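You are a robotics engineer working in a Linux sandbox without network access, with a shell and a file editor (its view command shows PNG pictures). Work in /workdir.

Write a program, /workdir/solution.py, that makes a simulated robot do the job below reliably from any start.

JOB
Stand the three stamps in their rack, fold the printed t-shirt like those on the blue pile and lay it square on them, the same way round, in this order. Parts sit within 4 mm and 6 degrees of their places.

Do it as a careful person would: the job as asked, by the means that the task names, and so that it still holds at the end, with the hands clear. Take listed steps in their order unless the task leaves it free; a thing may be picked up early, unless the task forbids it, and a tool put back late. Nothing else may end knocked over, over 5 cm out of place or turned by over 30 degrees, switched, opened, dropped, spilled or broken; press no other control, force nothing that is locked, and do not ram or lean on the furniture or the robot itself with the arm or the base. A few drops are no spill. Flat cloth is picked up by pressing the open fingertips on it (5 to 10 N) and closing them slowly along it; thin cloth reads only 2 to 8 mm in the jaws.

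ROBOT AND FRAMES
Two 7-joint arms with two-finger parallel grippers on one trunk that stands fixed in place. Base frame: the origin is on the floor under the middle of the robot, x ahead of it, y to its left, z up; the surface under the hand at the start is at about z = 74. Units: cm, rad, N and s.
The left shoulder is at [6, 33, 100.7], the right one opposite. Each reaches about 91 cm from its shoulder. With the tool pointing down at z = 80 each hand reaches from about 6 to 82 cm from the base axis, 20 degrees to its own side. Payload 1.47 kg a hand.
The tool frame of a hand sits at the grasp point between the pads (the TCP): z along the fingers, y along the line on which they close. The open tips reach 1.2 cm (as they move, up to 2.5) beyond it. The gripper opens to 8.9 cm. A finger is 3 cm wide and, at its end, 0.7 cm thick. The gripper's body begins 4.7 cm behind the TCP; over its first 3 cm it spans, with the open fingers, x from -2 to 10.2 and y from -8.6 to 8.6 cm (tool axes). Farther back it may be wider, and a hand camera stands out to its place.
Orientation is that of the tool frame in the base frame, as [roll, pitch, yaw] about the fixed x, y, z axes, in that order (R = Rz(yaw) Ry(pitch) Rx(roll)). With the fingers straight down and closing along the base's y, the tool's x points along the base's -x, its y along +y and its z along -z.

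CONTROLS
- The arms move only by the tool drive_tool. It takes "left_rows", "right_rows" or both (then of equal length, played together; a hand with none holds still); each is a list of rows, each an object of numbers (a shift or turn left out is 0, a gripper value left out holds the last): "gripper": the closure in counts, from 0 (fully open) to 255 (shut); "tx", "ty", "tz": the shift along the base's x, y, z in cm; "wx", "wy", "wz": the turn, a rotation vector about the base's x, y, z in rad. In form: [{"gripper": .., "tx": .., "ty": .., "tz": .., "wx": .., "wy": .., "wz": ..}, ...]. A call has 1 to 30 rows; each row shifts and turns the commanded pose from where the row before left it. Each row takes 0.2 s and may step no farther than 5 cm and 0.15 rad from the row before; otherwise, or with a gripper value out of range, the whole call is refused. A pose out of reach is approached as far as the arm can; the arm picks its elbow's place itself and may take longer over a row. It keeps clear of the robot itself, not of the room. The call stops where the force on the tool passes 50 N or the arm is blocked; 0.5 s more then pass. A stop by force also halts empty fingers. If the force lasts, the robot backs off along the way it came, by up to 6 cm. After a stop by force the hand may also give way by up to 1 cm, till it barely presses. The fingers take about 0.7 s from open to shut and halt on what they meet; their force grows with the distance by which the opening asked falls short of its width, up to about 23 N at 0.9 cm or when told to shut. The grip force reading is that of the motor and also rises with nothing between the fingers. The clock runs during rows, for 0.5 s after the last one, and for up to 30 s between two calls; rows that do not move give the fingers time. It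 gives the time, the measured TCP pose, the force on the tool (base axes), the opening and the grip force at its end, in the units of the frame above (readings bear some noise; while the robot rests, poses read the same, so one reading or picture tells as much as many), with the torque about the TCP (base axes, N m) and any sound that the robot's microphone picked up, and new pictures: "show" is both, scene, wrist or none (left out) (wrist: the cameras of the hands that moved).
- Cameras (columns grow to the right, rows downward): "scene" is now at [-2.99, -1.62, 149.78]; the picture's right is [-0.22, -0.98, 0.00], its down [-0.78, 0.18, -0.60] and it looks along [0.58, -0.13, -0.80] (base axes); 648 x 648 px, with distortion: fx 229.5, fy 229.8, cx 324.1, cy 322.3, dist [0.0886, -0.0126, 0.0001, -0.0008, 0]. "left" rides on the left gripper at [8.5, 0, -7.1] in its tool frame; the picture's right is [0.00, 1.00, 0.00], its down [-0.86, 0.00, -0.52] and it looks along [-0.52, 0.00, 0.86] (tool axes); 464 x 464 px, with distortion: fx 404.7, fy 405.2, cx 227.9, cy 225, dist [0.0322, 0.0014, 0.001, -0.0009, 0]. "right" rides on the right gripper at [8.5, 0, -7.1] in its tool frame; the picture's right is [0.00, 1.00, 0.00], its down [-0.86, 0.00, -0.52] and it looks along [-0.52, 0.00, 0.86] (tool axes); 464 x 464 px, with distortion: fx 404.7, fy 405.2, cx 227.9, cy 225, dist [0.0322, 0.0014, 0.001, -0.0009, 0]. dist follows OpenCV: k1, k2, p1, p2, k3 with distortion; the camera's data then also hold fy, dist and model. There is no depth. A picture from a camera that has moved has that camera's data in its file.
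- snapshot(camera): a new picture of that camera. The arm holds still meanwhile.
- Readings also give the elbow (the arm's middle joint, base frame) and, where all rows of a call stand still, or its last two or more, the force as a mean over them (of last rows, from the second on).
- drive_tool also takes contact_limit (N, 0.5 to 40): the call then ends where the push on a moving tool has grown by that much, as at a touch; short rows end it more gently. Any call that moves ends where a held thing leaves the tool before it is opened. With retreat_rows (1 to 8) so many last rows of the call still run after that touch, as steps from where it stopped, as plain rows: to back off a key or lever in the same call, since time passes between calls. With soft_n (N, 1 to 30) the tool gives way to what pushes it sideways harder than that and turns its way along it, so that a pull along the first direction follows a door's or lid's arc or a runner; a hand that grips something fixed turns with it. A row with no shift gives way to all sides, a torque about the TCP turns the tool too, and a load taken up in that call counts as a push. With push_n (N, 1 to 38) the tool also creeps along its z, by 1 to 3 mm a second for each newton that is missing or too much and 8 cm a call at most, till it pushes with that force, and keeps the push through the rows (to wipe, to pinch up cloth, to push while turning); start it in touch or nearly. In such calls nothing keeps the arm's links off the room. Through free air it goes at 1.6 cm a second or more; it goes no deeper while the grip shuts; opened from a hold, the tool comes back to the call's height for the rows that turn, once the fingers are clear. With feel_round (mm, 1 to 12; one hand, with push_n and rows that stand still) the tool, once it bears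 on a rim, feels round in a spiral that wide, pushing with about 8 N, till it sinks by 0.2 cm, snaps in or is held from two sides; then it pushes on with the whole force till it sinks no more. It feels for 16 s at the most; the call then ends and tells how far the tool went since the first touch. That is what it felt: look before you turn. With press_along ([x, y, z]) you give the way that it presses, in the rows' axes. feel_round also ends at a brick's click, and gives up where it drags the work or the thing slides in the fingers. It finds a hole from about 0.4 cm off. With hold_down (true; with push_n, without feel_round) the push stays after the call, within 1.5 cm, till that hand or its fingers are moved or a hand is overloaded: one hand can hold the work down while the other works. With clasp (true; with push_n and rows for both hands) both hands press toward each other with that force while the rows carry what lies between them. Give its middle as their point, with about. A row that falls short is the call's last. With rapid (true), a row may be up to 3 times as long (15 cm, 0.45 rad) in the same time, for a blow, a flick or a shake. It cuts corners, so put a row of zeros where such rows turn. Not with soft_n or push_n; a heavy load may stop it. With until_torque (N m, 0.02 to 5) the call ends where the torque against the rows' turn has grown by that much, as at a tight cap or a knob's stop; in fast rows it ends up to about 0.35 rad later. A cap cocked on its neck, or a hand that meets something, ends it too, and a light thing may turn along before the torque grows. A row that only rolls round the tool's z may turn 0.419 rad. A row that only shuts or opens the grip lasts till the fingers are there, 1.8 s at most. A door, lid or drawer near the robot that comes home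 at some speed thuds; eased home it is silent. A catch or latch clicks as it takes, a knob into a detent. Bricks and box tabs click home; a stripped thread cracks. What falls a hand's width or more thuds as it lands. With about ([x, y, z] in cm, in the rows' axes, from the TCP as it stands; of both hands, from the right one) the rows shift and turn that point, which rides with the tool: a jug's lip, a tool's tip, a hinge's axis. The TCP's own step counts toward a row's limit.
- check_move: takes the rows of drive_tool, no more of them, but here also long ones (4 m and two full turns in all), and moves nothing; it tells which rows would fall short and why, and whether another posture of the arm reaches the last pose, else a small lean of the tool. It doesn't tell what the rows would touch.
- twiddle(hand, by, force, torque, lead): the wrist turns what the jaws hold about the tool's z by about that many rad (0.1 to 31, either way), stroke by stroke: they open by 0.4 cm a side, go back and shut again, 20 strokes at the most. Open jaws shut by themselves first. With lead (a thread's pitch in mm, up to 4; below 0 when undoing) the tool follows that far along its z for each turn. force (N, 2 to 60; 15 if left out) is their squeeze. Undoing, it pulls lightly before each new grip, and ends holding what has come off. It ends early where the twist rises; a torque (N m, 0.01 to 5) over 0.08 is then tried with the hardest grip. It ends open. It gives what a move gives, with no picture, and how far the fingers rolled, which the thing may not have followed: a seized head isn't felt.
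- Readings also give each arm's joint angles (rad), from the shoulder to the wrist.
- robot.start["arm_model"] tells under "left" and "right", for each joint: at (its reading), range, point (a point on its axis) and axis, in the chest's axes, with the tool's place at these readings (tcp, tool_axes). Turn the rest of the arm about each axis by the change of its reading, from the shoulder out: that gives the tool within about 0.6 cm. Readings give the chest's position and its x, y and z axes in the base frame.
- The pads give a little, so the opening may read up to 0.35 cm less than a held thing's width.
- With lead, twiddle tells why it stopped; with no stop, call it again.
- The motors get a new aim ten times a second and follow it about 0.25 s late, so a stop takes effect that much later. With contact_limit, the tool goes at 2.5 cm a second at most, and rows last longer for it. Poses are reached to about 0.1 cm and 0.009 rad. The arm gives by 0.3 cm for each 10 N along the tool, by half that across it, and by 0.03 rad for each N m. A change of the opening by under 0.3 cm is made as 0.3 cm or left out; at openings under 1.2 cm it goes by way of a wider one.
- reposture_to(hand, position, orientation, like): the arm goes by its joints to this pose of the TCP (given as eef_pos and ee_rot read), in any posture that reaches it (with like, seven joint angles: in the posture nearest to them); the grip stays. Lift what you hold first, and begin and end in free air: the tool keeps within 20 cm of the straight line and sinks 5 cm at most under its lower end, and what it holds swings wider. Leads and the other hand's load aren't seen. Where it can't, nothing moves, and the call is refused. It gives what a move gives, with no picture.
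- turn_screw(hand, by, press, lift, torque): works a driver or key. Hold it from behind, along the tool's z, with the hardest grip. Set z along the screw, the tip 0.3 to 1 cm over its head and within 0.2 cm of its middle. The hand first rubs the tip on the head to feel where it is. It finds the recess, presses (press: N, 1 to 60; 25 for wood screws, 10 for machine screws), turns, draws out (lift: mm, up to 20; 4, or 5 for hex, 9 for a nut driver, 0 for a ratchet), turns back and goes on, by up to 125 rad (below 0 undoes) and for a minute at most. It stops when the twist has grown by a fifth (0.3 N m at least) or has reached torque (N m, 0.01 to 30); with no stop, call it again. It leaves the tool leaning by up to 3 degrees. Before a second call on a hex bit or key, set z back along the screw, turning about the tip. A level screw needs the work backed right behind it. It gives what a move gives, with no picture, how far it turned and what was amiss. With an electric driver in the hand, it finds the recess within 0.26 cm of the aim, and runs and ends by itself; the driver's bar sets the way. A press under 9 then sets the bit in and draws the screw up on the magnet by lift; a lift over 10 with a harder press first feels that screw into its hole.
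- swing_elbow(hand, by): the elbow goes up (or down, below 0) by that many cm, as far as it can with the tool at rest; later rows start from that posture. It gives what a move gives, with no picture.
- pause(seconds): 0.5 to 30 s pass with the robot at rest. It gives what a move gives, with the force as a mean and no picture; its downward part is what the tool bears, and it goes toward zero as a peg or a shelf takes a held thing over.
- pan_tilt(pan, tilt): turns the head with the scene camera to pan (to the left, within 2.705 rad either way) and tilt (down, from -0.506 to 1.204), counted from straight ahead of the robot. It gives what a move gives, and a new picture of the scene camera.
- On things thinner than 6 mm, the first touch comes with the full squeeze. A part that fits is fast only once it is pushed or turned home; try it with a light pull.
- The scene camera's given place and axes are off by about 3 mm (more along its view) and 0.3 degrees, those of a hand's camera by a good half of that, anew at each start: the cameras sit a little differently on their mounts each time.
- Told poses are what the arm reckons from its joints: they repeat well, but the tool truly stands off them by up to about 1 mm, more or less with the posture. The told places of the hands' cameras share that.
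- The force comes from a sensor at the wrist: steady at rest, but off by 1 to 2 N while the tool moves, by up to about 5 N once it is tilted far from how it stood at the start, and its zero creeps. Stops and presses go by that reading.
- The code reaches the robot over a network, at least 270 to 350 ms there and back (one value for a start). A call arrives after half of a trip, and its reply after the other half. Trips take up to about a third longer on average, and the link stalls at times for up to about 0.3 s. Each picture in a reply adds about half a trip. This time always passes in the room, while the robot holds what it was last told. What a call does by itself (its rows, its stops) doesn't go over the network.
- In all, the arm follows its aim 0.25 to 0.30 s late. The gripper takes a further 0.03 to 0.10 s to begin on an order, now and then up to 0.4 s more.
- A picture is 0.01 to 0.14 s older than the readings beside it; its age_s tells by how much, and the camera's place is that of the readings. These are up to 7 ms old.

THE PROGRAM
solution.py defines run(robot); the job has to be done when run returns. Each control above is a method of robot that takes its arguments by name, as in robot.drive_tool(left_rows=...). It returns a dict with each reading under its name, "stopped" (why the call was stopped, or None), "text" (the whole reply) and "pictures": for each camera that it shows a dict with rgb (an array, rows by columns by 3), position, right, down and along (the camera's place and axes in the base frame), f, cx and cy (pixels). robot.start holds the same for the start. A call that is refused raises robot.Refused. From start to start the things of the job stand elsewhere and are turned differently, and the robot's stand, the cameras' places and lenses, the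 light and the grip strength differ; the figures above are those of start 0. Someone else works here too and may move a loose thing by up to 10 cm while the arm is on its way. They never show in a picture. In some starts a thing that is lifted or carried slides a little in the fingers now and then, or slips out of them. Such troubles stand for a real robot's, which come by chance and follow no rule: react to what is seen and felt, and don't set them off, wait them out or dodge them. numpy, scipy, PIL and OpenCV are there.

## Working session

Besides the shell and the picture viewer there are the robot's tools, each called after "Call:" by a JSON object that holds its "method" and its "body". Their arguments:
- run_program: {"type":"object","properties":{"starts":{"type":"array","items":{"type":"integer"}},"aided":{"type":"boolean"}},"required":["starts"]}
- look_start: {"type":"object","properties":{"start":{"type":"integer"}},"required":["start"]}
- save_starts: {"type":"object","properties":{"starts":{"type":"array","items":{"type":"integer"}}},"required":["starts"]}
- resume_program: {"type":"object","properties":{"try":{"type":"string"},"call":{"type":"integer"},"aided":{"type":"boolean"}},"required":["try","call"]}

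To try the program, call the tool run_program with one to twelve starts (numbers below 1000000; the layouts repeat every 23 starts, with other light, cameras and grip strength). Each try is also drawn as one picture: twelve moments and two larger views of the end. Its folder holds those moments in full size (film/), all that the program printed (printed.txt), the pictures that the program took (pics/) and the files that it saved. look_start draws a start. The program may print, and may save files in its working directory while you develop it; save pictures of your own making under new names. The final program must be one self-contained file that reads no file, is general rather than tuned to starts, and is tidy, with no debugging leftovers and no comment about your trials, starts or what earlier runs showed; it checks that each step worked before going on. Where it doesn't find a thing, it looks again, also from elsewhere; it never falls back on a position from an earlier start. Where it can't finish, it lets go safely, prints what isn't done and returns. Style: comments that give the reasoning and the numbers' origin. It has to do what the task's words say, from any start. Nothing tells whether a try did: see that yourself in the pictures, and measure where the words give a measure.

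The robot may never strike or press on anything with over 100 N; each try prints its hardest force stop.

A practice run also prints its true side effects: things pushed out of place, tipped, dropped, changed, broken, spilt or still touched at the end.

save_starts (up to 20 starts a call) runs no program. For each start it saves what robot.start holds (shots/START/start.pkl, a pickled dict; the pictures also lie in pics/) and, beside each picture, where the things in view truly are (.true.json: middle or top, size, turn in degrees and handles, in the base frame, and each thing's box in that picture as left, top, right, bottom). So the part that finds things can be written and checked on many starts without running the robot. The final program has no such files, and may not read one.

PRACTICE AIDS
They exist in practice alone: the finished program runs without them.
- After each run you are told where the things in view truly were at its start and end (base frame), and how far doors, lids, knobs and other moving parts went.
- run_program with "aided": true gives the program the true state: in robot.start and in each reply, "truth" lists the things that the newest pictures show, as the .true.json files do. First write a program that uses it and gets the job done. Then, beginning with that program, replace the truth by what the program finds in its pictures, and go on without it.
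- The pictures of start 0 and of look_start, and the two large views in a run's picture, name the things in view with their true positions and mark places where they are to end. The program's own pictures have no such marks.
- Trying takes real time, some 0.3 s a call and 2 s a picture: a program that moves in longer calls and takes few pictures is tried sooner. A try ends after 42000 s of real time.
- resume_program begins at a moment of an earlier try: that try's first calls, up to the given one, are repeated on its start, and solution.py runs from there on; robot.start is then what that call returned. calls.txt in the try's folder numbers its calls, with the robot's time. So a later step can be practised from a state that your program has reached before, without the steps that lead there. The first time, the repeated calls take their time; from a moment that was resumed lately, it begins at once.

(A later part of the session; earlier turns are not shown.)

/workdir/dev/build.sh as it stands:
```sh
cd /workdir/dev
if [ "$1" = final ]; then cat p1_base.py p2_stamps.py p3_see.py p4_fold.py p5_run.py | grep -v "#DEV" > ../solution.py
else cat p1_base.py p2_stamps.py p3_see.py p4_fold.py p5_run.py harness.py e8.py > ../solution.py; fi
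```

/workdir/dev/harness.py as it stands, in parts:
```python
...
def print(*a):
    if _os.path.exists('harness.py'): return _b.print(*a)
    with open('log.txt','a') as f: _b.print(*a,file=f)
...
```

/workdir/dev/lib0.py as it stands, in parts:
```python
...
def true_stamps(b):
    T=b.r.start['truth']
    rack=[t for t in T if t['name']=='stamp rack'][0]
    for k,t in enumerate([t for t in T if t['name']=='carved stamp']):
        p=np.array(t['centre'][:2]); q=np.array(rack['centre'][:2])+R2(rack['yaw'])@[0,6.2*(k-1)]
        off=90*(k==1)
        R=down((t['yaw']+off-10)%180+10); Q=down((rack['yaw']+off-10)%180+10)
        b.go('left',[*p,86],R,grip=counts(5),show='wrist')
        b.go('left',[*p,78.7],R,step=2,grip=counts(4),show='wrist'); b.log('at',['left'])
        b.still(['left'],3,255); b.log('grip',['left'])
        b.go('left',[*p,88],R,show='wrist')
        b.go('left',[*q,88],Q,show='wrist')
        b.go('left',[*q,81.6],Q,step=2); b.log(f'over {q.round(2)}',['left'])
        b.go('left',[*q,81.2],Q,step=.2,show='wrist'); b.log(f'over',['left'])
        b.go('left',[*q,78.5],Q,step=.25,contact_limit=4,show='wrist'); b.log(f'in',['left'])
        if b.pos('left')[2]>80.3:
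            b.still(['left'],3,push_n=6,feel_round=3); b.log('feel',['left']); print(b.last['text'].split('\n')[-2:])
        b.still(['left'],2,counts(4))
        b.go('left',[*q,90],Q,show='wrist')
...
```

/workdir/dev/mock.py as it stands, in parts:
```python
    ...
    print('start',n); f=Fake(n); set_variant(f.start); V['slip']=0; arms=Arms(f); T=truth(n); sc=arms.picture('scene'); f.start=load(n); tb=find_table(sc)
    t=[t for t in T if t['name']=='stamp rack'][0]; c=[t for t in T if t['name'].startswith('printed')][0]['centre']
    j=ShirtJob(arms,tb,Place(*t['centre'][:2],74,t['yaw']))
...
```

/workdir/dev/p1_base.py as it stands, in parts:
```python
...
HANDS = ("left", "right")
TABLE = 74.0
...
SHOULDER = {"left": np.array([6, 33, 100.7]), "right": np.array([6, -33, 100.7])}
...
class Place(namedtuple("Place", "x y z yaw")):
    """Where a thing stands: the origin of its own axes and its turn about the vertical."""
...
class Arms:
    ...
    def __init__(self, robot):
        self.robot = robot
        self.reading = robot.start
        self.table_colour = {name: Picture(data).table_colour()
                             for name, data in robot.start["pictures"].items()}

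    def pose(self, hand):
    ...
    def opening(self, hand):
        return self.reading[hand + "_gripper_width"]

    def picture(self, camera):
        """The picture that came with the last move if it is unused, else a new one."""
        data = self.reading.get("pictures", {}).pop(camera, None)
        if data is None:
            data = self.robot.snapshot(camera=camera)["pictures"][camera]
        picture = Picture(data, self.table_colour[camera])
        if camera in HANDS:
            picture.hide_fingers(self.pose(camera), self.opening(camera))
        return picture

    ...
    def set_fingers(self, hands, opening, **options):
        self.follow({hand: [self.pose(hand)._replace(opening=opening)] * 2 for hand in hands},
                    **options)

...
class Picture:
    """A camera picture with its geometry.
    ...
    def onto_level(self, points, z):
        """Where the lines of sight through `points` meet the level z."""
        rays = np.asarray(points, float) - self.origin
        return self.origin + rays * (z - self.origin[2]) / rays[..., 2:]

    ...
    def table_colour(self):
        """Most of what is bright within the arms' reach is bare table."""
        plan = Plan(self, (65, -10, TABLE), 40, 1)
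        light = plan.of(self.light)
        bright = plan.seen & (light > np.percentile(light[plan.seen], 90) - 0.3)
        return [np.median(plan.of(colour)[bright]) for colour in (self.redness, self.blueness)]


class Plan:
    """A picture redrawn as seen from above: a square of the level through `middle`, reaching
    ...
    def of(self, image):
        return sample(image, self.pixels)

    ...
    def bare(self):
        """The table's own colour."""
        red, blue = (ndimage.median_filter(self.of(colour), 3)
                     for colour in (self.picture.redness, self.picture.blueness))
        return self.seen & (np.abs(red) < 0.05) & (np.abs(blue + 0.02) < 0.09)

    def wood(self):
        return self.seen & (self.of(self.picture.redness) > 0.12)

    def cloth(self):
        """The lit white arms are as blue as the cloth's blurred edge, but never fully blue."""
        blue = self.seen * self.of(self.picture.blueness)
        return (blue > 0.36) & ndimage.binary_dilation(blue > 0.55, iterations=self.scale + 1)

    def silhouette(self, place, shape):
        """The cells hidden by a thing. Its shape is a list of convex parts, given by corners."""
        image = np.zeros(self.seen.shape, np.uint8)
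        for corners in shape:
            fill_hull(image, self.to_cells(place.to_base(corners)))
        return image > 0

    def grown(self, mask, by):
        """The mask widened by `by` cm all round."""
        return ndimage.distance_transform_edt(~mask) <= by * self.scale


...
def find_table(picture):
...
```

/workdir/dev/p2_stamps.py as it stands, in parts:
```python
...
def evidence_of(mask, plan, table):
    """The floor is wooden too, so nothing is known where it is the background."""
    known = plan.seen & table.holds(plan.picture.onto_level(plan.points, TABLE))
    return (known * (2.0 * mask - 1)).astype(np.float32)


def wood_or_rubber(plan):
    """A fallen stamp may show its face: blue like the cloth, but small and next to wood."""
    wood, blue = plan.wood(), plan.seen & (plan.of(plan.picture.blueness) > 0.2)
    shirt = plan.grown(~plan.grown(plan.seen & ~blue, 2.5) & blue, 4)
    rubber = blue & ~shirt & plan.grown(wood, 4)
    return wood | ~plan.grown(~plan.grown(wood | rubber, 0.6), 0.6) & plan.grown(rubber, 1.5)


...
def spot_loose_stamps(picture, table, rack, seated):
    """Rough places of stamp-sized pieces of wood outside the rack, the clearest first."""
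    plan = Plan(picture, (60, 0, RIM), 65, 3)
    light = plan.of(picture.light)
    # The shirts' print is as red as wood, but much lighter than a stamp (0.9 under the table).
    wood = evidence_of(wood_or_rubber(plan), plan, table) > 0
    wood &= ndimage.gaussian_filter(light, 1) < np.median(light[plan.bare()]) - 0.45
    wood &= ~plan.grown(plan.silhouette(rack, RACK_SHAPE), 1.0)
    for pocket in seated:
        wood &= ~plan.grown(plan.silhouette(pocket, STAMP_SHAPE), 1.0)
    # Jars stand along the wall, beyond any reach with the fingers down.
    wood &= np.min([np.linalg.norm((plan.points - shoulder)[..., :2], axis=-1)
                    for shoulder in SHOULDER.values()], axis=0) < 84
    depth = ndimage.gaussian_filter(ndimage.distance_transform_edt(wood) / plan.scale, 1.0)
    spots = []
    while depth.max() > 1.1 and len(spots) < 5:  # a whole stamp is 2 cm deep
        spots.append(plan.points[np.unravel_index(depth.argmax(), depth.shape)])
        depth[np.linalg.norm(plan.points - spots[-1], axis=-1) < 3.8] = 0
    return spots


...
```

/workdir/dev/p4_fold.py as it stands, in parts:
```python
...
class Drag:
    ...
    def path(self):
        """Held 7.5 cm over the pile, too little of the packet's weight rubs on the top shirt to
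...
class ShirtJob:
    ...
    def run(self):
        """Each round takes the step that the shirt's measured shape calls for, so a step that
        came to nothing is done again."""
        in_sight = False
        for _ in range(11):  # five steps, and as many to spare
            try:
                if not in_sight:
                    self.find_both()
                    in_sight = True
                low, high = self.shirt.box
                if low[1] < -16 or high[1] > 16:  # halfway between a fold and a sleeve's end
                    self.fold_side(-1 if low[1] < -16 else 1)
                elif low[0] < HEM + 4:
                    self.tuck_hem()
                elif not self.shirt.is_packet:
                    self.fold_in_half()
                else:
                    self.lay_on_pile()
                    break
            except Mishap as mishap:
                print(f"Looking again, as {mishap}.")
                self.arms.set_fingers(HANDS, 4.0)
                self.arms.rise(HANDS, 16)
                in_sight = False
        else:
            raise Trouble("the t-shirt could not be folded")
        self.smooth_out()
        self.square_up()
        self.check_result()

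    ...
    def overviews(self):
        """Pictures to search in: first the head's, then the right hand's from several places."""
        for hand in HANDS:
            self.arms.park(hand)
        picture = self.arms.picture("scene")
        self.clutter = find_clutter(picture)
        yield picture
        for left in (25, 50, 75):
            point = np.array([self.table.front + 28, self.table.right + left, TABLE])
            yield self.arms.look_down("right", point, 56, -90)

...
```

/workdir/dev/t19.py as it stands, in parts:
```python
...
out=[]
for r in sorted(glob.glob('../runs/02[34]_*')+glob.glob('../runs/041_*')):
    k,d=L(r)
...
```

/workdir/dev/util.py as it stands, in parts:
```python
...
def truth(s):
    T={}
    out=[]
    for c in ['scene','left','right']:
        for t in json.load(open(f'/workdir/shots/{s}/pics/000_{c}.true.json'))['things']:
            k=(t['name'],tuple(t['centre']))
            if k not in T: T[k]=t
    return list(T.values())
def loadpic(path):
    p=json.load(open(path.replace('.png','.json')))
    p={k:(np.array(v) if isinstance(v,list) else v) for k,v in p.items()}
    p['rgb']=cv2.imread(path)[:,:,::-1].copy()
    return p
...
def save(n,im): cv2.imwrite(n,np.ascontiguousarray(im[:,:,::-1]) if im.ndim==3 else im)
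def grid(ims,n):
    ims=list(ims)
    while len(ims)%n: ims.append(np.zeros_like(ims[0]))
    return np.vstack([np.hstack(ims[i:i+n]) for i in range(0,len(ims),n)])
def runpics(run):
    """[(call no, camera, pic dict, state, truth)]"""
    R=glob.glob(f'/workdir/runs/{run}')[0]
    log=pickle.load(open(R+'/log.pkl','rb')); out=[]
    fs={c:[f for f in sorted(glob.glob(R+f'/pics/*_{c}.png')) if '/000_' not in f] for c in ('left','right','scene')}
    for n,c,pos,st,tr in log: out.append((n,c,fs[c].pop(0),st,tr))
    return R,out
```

View /workdir/dev/a.png

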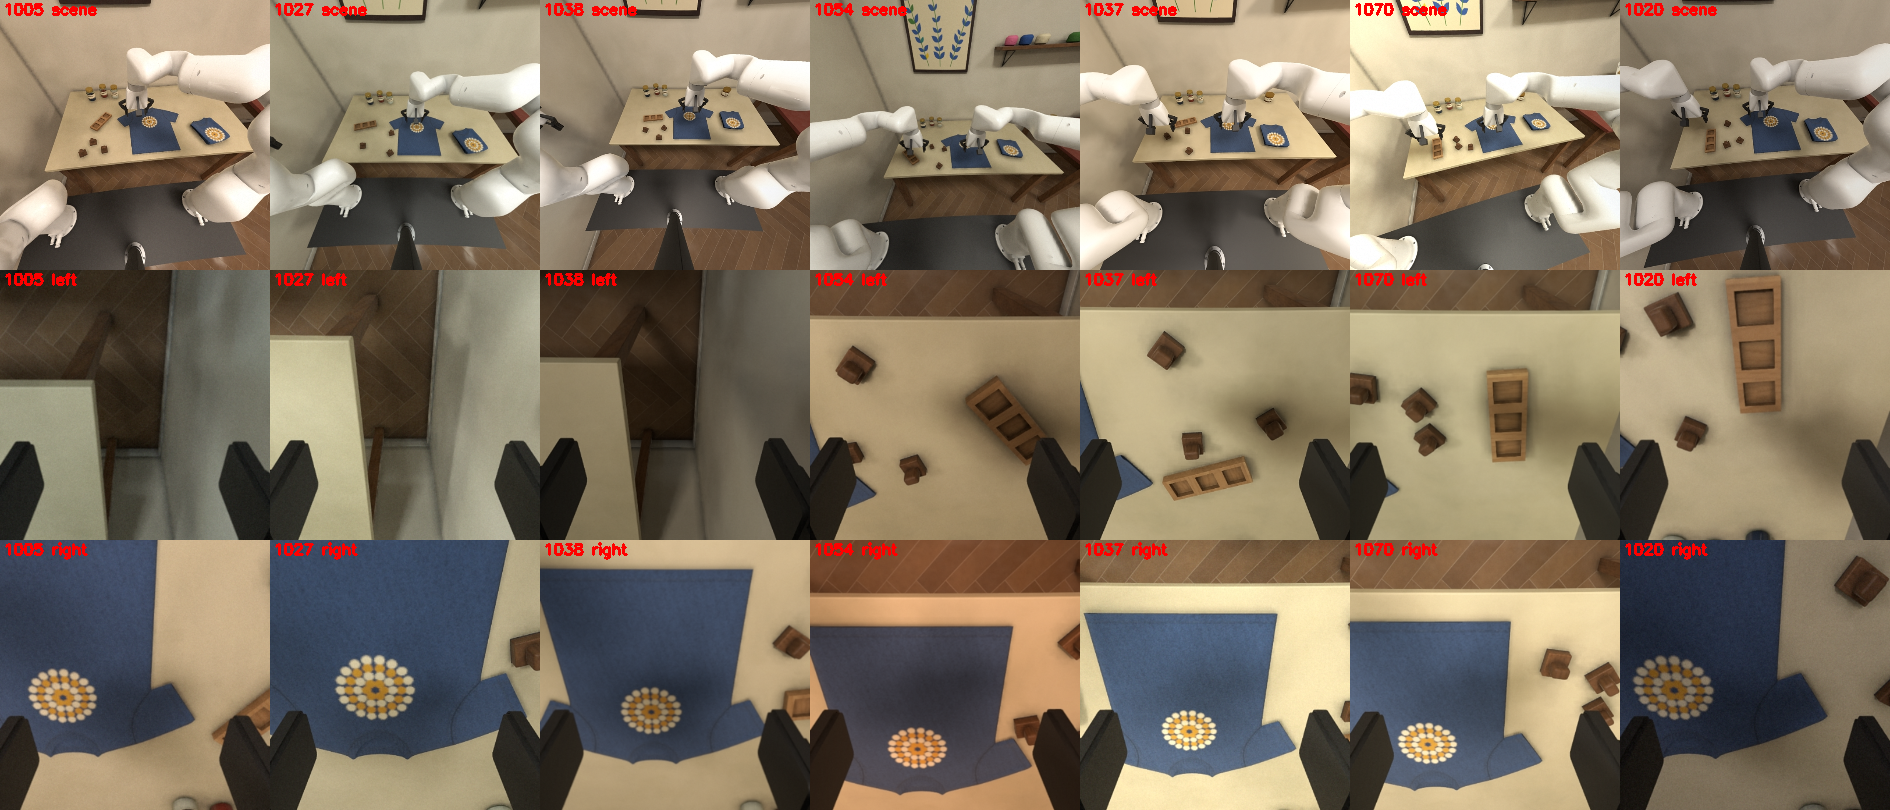

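```bash
cd /workdir/dev; python - <<'EOF'
def sub(f,a,b):
    s=open(f).read(); assert s.count(a)==1,(f,a); open(f,'w').write(s.replace(a,b))
sub('p1_base.py','''        self.table_colour = {name: Picture(data).table_colour()
                             for name, data in robot.start["pictures"].items()}
''','''        self.table_colour = {}  # as each camera sees it
''')
sub('p1_base.py','''        self.reading = robot.start
''','''        self.reading = dict(robot.start, pictures={})  # a hand may start beside the table
''')
sub('p1_base.py','''        picture = Picture(data, self.table_colour[camera])
''','''        if camera not in self.table_colour:
            self.table_colour[camera] = Picture(data).table_colour()
        picture = Picture(data, self.table_colour[camera])
''')
sub('p1_base.py','''        """Most of what is bright within the arms' reach is bare table."""
        plan = Plan(self, (65, -10, TABLE), 40, 1)
''','''        """Most of what is bright around the middle of a view of the table is its bare top."""
        plan = Plan(self, self.onto_level(self.origin + self.axes[2], TABLE), 35, 1)
''')
sub('p1_base.py','''        """The lit white arms are as blue as the cloth's blurred edge, but never fully blue."""
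        blue = self.seen * self.of(self.picture.blueness)
''','''        """The white arms are as blue as the cloth's blurred edge, but fully blue only where they
        are burnt out, and the cloth is never much more than half that bright."""
        blue = self.of(self.picture.blueness * (self.picture.light < np.log(200))) * self.seen
''')
sub('p4_fold.py','''                self.arms.set_fingers(HANDS, 4.0)
''','''                for hand in HANDS:
                    if self.arms.opening(hand) < 3:
                        self.arms.set_fingers([hand], 4.0)
''')
sub('p2_stamps.py','''    while depth.max() > 1.1 and len(spots) < 5:  # a whole stamp is 2 cm deep
''','''    while depth.max() > 0.8 and len(spots) < 5:  # a stamp is 2 cm deep, a fallen one at least 1
''')
EOF
sh build.sh final; cp ../solution.py cur.py; cat > chk1.py <<'EOF'
from util import *
import cur as S, solution_v058 as O
np.set_printoptions(precision=3,suppress=True,linewidth=170)
E={c:[] for c in('scene','left','right')}
for D in sorted(glob.glob('../runs/02[0-4]_start*')+glob.glob('../runs/041_*')+glob.glob('../runs/05[78]_*')):
    n=int(D.split('start')[1]); tc={}
    for c in E:
        fs=sorted(glob.glob(f'{D}/pics/*_{c}.png'))
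        if len(fs)<2: continue
        tc[c]=S.Picture(loadpic(fs[1])).table_colour(); E[c].append(np.subtract(tc[c],O.Picture(loadpic(fs[0])).table_colour()))
    P=S.Picture(loadpic(sorted(glob.glob(f'{D}/pics/*_scene.png'))[1]),tc['scene']); tb=S.find_table(P)
    T=truth(n%23); r=[t for t in T if t['name']=='stamp rack'][0]; st=np.array([t['centre'] for t in T if t['name']=='carved stamp'])
    sp=S.spot_loose_stamps(P,tb,S.Place(*r['centre'][:2],74,r['yaw']),[])
    if len(sp)!=3: print(n,np.round(tb),[(np.round(s[:2]).tolist(),round(np.linalg.norm(st-s,axis=1).min(),1)) for s in sp])
for c in E: print(c,np.min(E[c],0),np.mean(E[c],0),np.max(E[c],0),len(E[c]))
EOF
python chk1.py
```

```text
25 [ 38. -86.  54.] [([43.0, 17.0], np.float64(0.7)), ([63.0, 20.0], np.float64(0.7)), ([58.0, 36.0], np.float64(0.4)), ([52.0, -57.0], np.float64(74.7)), ([46.0, -52.0], np.float64(69.4))]
26 [ 38. -85.  55.] [([53.0, 10.0], np.float64(0.8)), ([43.0, 14.0], np.float64(0.5)), ([51.0, 27.0], np.float64(0.8)), ([59.0, -63.0], np.float64(73.1)), ([53.0, -57.0], np.float64(67.6))]
29 [ 38. -89.  51.] [([57.0, 2.0], np.float64(0.6)), ([70.0, 16.0], np.float64(0.5)), ([52.0, 19.0], np.float64(0.4)), ([51.0, -65.0], np.float64(67.2)), ([49.0, -62.0], np.float64(64.2))]
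43 [ 33. -80.  60.] [([43.0, 11.0], np.float64(0.5)), ([53.0, 18.0], np.float64(0.6)), ([38.0, 34.0], np.float64(0.4)), ([57.0, -55.0], np.float64(67.4))]
45 [ 33. -90.  50.] [([60.0, 7.0], np.float64(0.6)), ([41.0, 4.0], np.float64(0.5)), ([51.0, 5.0], np.float64(0.4)), ([52.0, -65.0], np.float64(69.6))]
23 [ 33. -88.  52.] [([41.0, 7.0], np.float64(1.0)), ([47.0, 17.0], np.float64(0.6)), ([48.0, 27.0], np.float64(0.9)), ([45.0, -65.0], np.float64(72.0))]
24 [ 29. -84.  56.] [([62.0, 16.0], np.float64(0.4)), ([48.0, 17.0], np.float64(0.3)), ([46.0, 8.0], np.float64(0.6)), ([47.0, -61.0], np.float64(68.6)), ([42.0, -57.0], np.float64(64.7))]
28 [ 39. -82.  58.] [([50.0, 31.0], np.float64(0.7)), ([48.0, 14.0], np.float64(0.8)), ([59.0, 35.0], np.float64(0.9)), ([46.0, -47.0], np.float64(61.2)), ([51.0, -52.0], np.float64(66.9))]
32 [ 37. -90.  50.] [([69.0, 10.0], np.float64(1.7)), ([45.0, 25.0], np.float64(1.4)), ([46.0, 1.0], np.float64(1.7)), ([46.0, -65.0], np.float64(65.7))]
33 [ 33. -84.  56.] [([63.0, 23.0], np.float64(0.7)), ([45.0, 16.0], np.float64(0.5)), ([54.0, 9.0], np.float64(0.9)), ([46.0, -62.0], np.float64(70.4))]
44 [ 33. -90.  50.] [([66.0, 11.0], np.float64(0.9)), ([37.0, 18.0], np.float64(0.8)), ([39.0, 6.0], np.float64(1.2)), ([43.0, -65.0], np.float64(70.6))]
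66 [ 32. -82.  58.] [([42.0, 10.0], np.float64(1.2)), ([52.0, 17.0], np.float64(1.1)), ([37.0, 33.0], np.float64(1.9)), ([51.0, -50.0], np.float64(61.4)), ([56.0, -57.0], np.float64(68.9))]
46 [ 33. -90.  50.] [([42.0, 7.0], np.float64(0.6)), ([48.0, 17.0], np.float64(0.4)), ([49.0, 27.0], np.float64(0.5)), ([45.0, -65.0], np.float64(72.0))]
48 [ 37. -86.  54.] [([43.0, 17.0], np.float64(1.0)), ([62.0, 21.0], np.float64(1.6)), ([57.0, 36.0], np.float64(1.0)), ([51.0, -57.0], np.float64(74.3))]
52 [ 38. -88.  52.] [([57.0, 3.0], np.float64(0.8)), ([70.0, 16.0], np.float64(0.9)), ([51.0, 19.0], np.float64(0.7)), ([52.0, -65.0], np.float64(67.2)), ([49.0, -61.0], np.float64(63.5))]
56 [ 33. -85.  55.] [([64.0, 22.0], np.float64(0.3)), ([45.0, 16.0], np.float64(0.3)), ([55.0, 8.0], np.float64(0.3)), ([47.0, -62.0], np.float64(71.0))]
67 [ 33. -90.  50.] [([66.0, 11.0], np.float64(1.1)), ([38.0, 18.0], np.float64(0.6)), ([39.0, 5.0], np.float64(0.7)), ([43.0, -65.0], np.float64(70.6))]
107 [ 28. -79.  61.] [([33.0, 12.0], np.float64(0.5)), ([52.0, 13.0], np.float64(0.5)), ([40.0, 34.0], np.float64(0.5)), ([41.0, -59.0], np.float64(71.5))]
111 [ 43. -94.  46.] [([67.0, -2.0], np.float64(1.0)), ([49.0, 2.0], np.float64(0.7)), ([70.0, 10.0], np.float64(1.7)), ([74.0, 11.0], np.float64(2.2))]
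112 [ 33. -79.  61.] [([42.0, 11.0], np.float64(0.8)), ([53.0, 17.0], np.float64(0.6)), ([38.0, 34.0], np.float64(0.4)), ([56.0, -55.0], np.float64(66.8))]
114 [ 33. -90.  50.] [([59.0, 7.0], np.float64(1.1)), ([50.0, 5.0], np.float64(0.8)), ([41.0, 4.0], np.float64(0.5)), ([51.0, -65.0], np.float64(69.5))]
115 [ 33. -90.  50.] [([41.0, 7.0], np.float64(0.6)), ([47.0, 16.0], np.float64(0.6)), ([48.0, 27.0], np.float64(0.9)), ([45.0, -65.0], np.float64(72.0))]
116 [ 28. -85.  55.] [([48.0, 17.0], np.float64(0.3)), ([62.0, 16.0], np.float64(0.5)), ([45.0, 8.0], np.float64(0.3)), ([47.0, -61.0], np.float64(69.2)), ([42.0, -58.0], np.float64(66.3))]
117 [ 38. -85.  55.] [([43.0, 17.0], np.float64(0.7)), ([62.0, 21.0], np.float64(0.9)), ([57.0, 36.0], np.float64(1.0)), ([51.0, -57.0], np.float64(74.4)), ([45.0, -52.0], np.float64(69.3))]
118 [ 38. -84.  56.] [([51.0, 27.0], np.float64(1.0)), ([53.0, 10.0], np.float64(0.8)), ([42.0, 14.0], np.float64(0.8)), ([59.0, -62.0], np.float64(72.1)), ([54.0, -59.0], np.float64(69.6))]
120 [ 38. -80.  60.] [([58.0, 36.0], np.float64(0.5)), ([49.0, 31.0], np.float64(0.6)), ([47.0, 15.0], np.float64(0.6)), ([45.0, -46.0], np.float64(60.6))]
121 [ 38. -89.  51.] [([70.0, 16.0], np.float64(0.7)), ([57.0, 3.0], np.float64(0.8)), ([52.0, 19.0], np.float64(0.5)), ([51.0, -65.0], np.float64(67.2)), ([49.0, -61.0], np.float64(63.8))]
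123 [ 28. -88.  52.] [([59.0, 16.0], np.float64(1.5)), ([40.0, 16.0], np.float64(1.0)), ([42.0, 7.0], np.float64(1.3)), ([41.0, -62.0], np.float64(68.0))]
125 [ 33. -85.  55.] [([63.0, 22.0], np.float64(1.1)), ([44.0, 16.0], np.float64(0.6)), ([54.0, 8.0], np.float64(0.8)), ([46.0, -62.0], np.float64(70.5))]
132 [ 38. -80.  60.] [([55.0, 32.0], np.float64(0.8)), ([53.0, 17.0], np.float64(0.8)), ([42.0, 20.0], np.float64(0.5)), ([53.0, -56.0], np.float64(73.7)), ([48.0, -55.0], np.float64(72.6))]
136 [ 33. -90.  50.] [([66.0, 11.0], np.float64(0.7)), ([38.0, 18.0], np.float64(0.4)), ([40.0, 5.0], np.float64(0.4)), ([44.0, -65.0], np.float64(70.6))]
137 [ 34. -90.  50.] [([60.0, 7.0], np.float64(0.5)), ([51.0, 5.0], np.float64(0.4)), ([42.0, 4.0], np.float64(0.5)), ([52.0, -65.0], np.float64(69.6))]
138 [ 33. -88.  52.] [([42.0, 8.0], np.float64(0.8)), ([48.0, 17.0], np.float64(0.7)), ([49.0, 27.0], np.float64(0.5)), ([46.0, -65.0], np.float64(72.0))]
139 [ 28. -85.  55.] [([48.0, 17.0], np.float64(1.1)), ([61.0, 15.0], np.float64(1.3)), ([45.0, 7.0], np.float64(0.9)), ([42.0, -59.0], np.float64(66.6)), ([47.0, -62.0], np.float64(69.6))]
140 [ 38. -85.  55.] [([43.0, 18.0], np.float64(0.8)), ([63.0, 22.0], np.float64(1.0)), ([58.0, 37.0], np.float64(1.1)), ([47.0, -53.0], np.float64(70.7)), ([52.0, -57.0], np.float64(74.4))]
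141 [ 38. -86.  54.] [([43.0, 14.0], np.float64(0.6)), ([53.0, 10.0], np.float64(1.0)), ([51.0, 27.0], np.float64(1.0)), ([53.0, -58.0], np.float64(68.6)), ([57.0, -62.0], np.float64(72.7))]
144 [ 38. -90.  50.] [([70.0, 15.0], np.float64(0.5)), ([52.0, 19.0], np.float64(0.5)), ([57.0, 2.0], np.float64(0.6)), ([51.0, -65.0], np.float64(67.3)), ([49.0, -61.0], np.float64(63.8))]
148 [ 33. -84.  56.] [([63.0, 22.0], np.float64(1.1)), ([45.0, 16.0], np.float64(0.3)), ([54.0, 9.0], np.float64(0.9)), ([46.0, -61.0], np.float64(70.1))]
153 [ 28. -80.  60.] [([33.0, 12.0], np.float64(0.5)), ([40.0, 34.0], np.float64(0.6)), ([52.0, 13.0], np.float64(0.6)), ([40.0, -59.0], np.float64(71.7))]
155 [ 38. -80.  60.] [([56.0, 33.0], np.float64(0.4)), ([54.0, 18.0], np.float64(0.5)), ([42.0, 21.0], np.float64(0.6)), ([53.0, -56.0], np.float64(73.7))]
158 [ 33. -80.  60.] [([42.0, 11.0], np.float64(0.5)), ([53.0, 17.0], np.float64(0.4)), ([38.0, 33.0], np.float64(0.6)), ([56.0, -55.0], np.float64(67.6)), ([59.0, -41.0], np.float64(54.4))]
scene [-0.004 -0.005] [-0.     0.005] [0.002 0.025] 96
left [-0.006 -0.014] [-0.001  0.009] [0.005 0.035] 96
right [-0.007  0.001] [-0.003  0.012] [0.003 0.034] 95
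```

```bash
cd /workdir/dev; cat > chk2.py <<'EOF'
from util import *
import cur as S, os
from scipy import ndimage
def depth(P,tb,rack,seated,rub):
    plan = S.Plan(P, (60, 0, S.RIM), 65, 3); light = plan.of(P.light)
    w = S.evidence_of(S.wood_or_rubber(plan) if rub else plan.wood(), plan, tb) > 0
    w &= ndimage.gaussian_filter(light, 1) < np.median(light[plan.bare()]) - 0.45
    w &= ~plan.grown(plan.silhouette(rack, S.RACK_SHAPE), 1.0)
    for p in seated: w &= ~plan.grown(plan.silhouette(p, S.STAMP_SHAPE), 1.0)
    w &= np.linalg.norm((plan.points-S.SHOULDER['left'])[...,:2],axis=-1)<84
    return plan,ndimage.gaussian_filter(ndimage.distance_transform_edt(w) / plan.scale, 1.0)
F=[];X=[]
for D in sorted(glob.glob('../runs/05[2-6]_start*')):
    if not os.path.exists(D+'/log.pkl'): continue
    R,pics=runpics(D[8:]); tc={}; tb=None; seen=set()
    for n,c,f,st,tr in pics:
        if c!='scene' or not tr or (st and st['left_eef_pos'][2]<110): continue
        p=loadpic(f); tc.setdefault(c,S.Picture(p).table_colour()); P=S.Picture(p,tc[c]); tb=tb or S.find_table(P)
        r=[t for t in tr if t['name']=='stamp rack']; ss=[t for t in tr if t['name']=='carved stamp']
        key=str([t['centre'] for t in ss if t['centre'][2]<76.25])
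        if not r or key in seen: continue
        seen.add(key)
        rack=S.Place(*r[0]['centre'][:2],74,r[0]['yaw']); seated=[S.Place(*t['centre'][:2],75,t['yaw']) for t in ss if t['centre'][2]>77]
        ds=[depth(P,tb,rack,seated,k) for k in (1,0)]; plan=ds[0][0]; away=np.ones(plan.seen.shape,bool)
        for t in ss:
            d=np.linalg.norm(plan.points[...,:2]-t['centre'][:2],axis=-1); away&=d>6
            if t['centre'][2]<76.25: F.append((*[round(x[1][d<3].max(),2) for x in ds],f[14:]))
        X.append([round(x[1][away].max(),2) for x in ds])
print(len(F)); print(*[(float(a),float(b),f) for a,b,f in sorted(F,key=lambda x:x[1])[:14]],sep='\n'); print(np.sort(X,0)[-5:])
EOF
python chk2.py
```

```text
88
(0.0, 0.0, '053_start0/pics/162_scene.png')
(0.0, 0.0, '053_start3/pics/112_scene.png')
(0.0, 0.0, '055_start20/pics/095_scene.png')
(0.0, 0.0, '055_start20/pics/131_scene.png')
(0.0, 0.0, '055_start20/pics/159_scene.png')
(0.0, 0.0, '055_start20/pics/204_scene.png')
(0.0, 0.0, '055_start20/pics/223_scene.png')
(0.0, 0.0, '055_start20/pics/241_scene.png')
(0.0, 0.0, '056_start20/pics/030_scene.png')
(0.0, 0.0, '056_start20/pics/068_scene.png')
(0.0, 0.0, '056_start20/pics/119_scene.png')
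(0.0, 0.0, '056_start20/pics/119_scene.png')
(0.0, 0.0, '056_start20/pics/139_scene.png')
(0.0, 0.0, '056_start20/pics/158_scene.png')
[[0.24 0.22]
 [0.24 0.24]
 [0.31 0.24]
 [0.51 0.24]
 [0.55 0.31]]
```

```bash
cd /workdir/dev; sed -i "s/f\[14:\]))/f[8:]+str(t['centre'])+str(round(np.hypot(t['centre'][0]-6,t['centre'][1]-33)))))/; s/\[:14\]\]/[:32]]/" chk2.py; python chk2.py
```

```text
88
(0.0, 0.0, '/runs/053_start0/pics/162_scene.png[48.2, 16.0, 75.9]45')
(0.0, 0.0, '/runs/053_start3/pics/112_scene.png[50.4, 29.3, 75.9]45')
(0.0, 0.0, '/runs/055_start20/pics/095_scene.png[61.1, 30.2, 75.9]55')
(0.0, 0.0, '/runs/055_start20/pics/131_scene.png[61.1, 30.2, 75.9]55')
(0.0, 0.0, '/runs/055_start20/pics/159_scene.png[61.1, 30.2, 75.9]55')
(0.0, 0.0, '/runs/055_start20/pics/204_scene.png[60.9, 30.1, 75.9]55')
(0.0, 0.0, '/runs/055_start20/pics/223_scene.png[61.1, 29.7, 75.9]55')
(0.0, 0.0, '/runs/055_start20/pics/241_scene.png[61.1, 29.6, 75.9]55')
(0.0, 0.0, '/runs/056_start20/pics/030_scene.png[66.6, 17.6, 75.9]63')
(0.0, 0.0, '/runs/056_start20/pics/068_scene.png[66.6, 17.6, 75.9]63')
(0.0, 0.0, '/runs/056_start20/pics/119_scene.png[71.5, 40.9, 75.9]66')
(0.0, 0.0, '/runs/056_start20/pics/119_scene.png[66.6, 17.6, 75.9]63')
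(0.0, 0.0, '/runs/056_start20/pics/139_scene.png[71.5, 40.9, 75.9]66')
(0.0, 0.0, '/runs/056_start20/pics/158_scene.png[71.5, 40.9, 75.9]66')
(0.34, 0.0, '/runs/056_start3/pics/029_scene.png[65.4, 8.4, 75.9]64')
(0.09, 0.09, '/runs/052_start3/pics/029_scene.png[78.7, 20.6, 75.9]74')
(0.12, 0.12, '/runs/054_start20/pics/090_scene.png[55.4, 21.7, 75.9]51')
(0.38, 0.38, '/runs/054_start21/pics/027_scene.png[67.5, 7.4, 75.9]67')
(0.63, 0.63, '/runs/052_start125/pics/027_scene.png[67.2, 24.6, 75.9]62')
(0.81, 0.81, '/runs/052_start0/pics/029_scene.png[72.8, -1.1, 76.1]75')
(1.14, 0.82, '/runs/056_start3/pics/159_scene.png[58.8, 9.9, 75.9]58')
(0.83, 0.83, '/runs/055_start21/pics/108_scene.png[64.8, 14.6, 75.9]62')
(0.84, 0.84, '/runs/055_start21/pics/091_scene.png[64.8, 14.6, 75.9]62')
(0.85, 0.85, '/runs/054_start22/pics/163_scene.png[55.6, 33.3, 75.9]50')
(0.91, 0.91, '/runs/055_start21/pics/056_scene.png[64.8, 14.6, 75.9]62')
(0.95, 0.92, '/runs/053_start9/pics/126_scene.png[61.8, 11.1, 75.9]60')
(1.0, 1.0, '/runs/056_start20/pics/139_scene.png[62.3, 19.1, 75.9]58')
(1.01, 1.01, '/runs/055_start13/pics/044_scene.png[72.0, 2.6, 76.0]73')
(1.04, 1.04, '/runs/055_start13/pics/137_scene.png[55.8, 4.6, 76.0]57')
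(1.15, 1.15, '/runs/054_start16/pics/148_scene.png[54.4, 27.7, 75.9]49')
(1.16, 1.16, '/runs/056_start20/pics/196_scene.png[60.6, 47.3, 75.9]56')
(1.17, 1.17, '/runs/055_start0/pics/029_scene.png[47.7, 1.2, 75.9]52')
[[0.24 0.22]
 [0.24 0.24]
 [0.31 0.24]
 [0.51 0.24]
 [0.55 0.31]]
```

```bash
cd /workdir/dev; cat > chk3.py <<'EOF'
from util import *
import cur as S
from scipy import ndimage
L=[('053_start0/pics/162',48.2,16),('053_start3/pics/112',50.4,29.3),('055_start20/pics/095',61.1,30.2),('056_start20/pics/030',66.6,17.6),('056_start20/pics/139',71.5,40.9),('056_start3/pics/029',65.4,8.4),('052_start3/pics/029',78.7,20.6),('054_start20/pics/090',55.4,21.7)]
ims=[]
for f,x,y in L:
    p=loadpic(f'../runs/{f}_scene.png'); tc=S.Picture(p).table_colour(); P=S.Picture(p,tc); plan=S.Plan(P,(x,y,76),14,8)
    uv=plan.pixels.astype(np.float32); im=cv2.remap(p['rgb'],uv[...,0],uv[...,1],cv2.INTER_CUBIC)
    light=plan.of(P.light); dark=ndimage.gaussian_filter(light, 3) < np.median(light[plan.bare()]) - 0.45
    ims+=[im,(np.dstack([plan.wood(),dark,S.wood_or_rubber(plan)])*255).astype(np.uint8)]; print(f,np.round(tc,2),np.round(S.find_table(P)))
save('a.png',grid(ims[::2]+ims[1::2],8))
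EOF
python chk3.py
```

```text
053_start0/pics/162 [ 0.08 -0.31] [ 33. -90.  50.]
053_start3/pics/112 [ 0.03 -0.27] [ 38. -84.  56.]
055_start20/pics/095 [ 0.17 -0.47] [ 34. -80.  60.]
056_start20/pics/030 [ 0.17 -0.47] [ 34. -80.  60.]
056_start20/pics/139 [ 0.17 -0.47] [ 34. -80.  60.]
056_start3/pics/029 [ 0.03 -0.27] [ 38. -84.  56.]
052_start3/pics/029 [ 0.03 -0.26] [ 38. -84.  56.]
054_start20/pics/090 [ 0.17 -0.47] [ 34. -80.  60.]
```

View /workdir/dev/a.png

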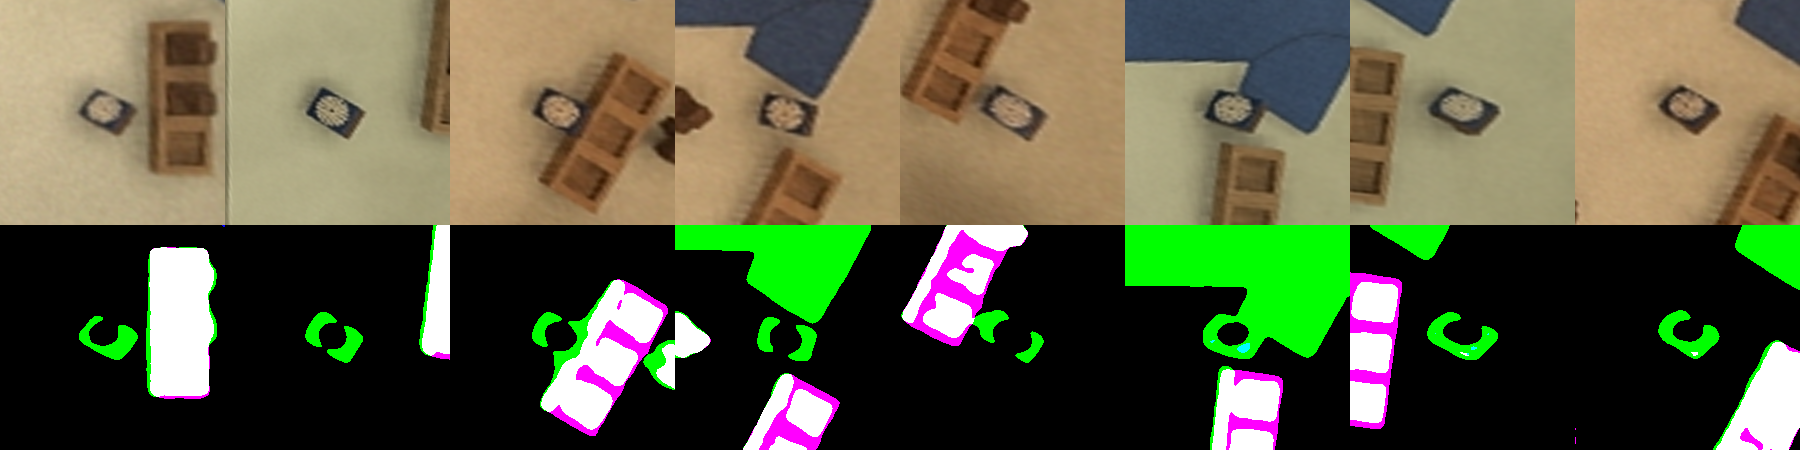

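```bash
cd /workdir/dev; python - <<'EOF'
s=open('chk2.py').read()
s=s.replace("""        if c!='scene' or not tr or (st and st['left_eef_pos'][2]<110): continue
        p=loadpic(f); tc.setdefault(c,S.Picture(p).table_colour()); P=S.Picture(p,tc[c]); tb=tb or S.find_table(P)
        r=[t for t in tr if t['name']=='stamp rack'];""","""        if not tr: continue
        p=loadpic(f)
        if c not in tc: tc[c]=S.Picture(p).table_colour()
        if c=='scene': tb=tb or S.find_table(S.Picture(p,tc[c])); TR=tr; continue
        if p['position'][2]<112: continue
        P=S.Picture(p,tc[c]); tr=TR
        r=[t for t in tr if t['name']=='stamp rack'];""").replace("key=str([","key=str(p['position'].round())+str([").replace("if t['centre'][2]<76.25: F","if t['centre'][2]<76.25 and plan.seen[d<3].all() and not (plan.pixels[d<3][:,1].max()>290 and np.abs(plan.pixels[d<3][:,0]-230).max()>140): F").replace('[:32]','[:14]')
open('chk2b.py','w').write(s)
EOF
python chk2b.py
```

```text
31
(0.85, 0.59, '/runs/055_start20/pics/206_left.png[60.9, 30.1, 75.9]55')
(0.87, 0.59, '/runs/055_start20/pics/225_left.png[61.1, 29.7, 75.9]55')
(0.84, 0.59, '/runs/055_start20/pics/243_left.png[61.1, 29.6, 75.9]55')
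(0.78, 0.69, '/runs/055_start13/pics/141_left.png[55.8, 4.6, 76.0]57')
(1.2, 0.91, '/runs/052_start3/pics/086_left.png[78.7, 20.6, 75.9]74')
(1.2, 0.91, '/runs/052_start3/pics/104_left.png[78.7, 20.6, 75.9]74')
(1.22, 0.94, '/runs/056_start20/pics/179_left.png[71.5, 40.9, 75.9]66')
(1.08, 0.96, '/runs/055_start21/pics/199_left.png[64.8, 14.6, 75.9]62')
(1.07, 0.98, '/runs/052_start125/pics/098_left.png[67.2, 24.6, 75.9]62')
(0.99, 0.99, '/runs/055_start13/pics/112_left.png[72.0, 2.6, 76.0]73')
(1.06, 1.06, '/runs/055_start13/pics/139_left.png[55.8, 4.6, 76.0]57')
(1.26, 1.07, '/runs/055_start20/pics/229_left.png[61.1, 29.7, 75.9]55')
(1.21, 1.08, '/runs/055_start20/pics/210_left.png[60.9, 30.1, 75.9]55')
(1.27, 1.09, '/runs/056_start20/pics/121_left.png[66.6, 17.6, 75.9]63')
[[0.22 0.  ]
 [0.24 0.  ]
 [0.25 0.  ]
 [0.34 0.  ]
 [0.42 0.05]]
```

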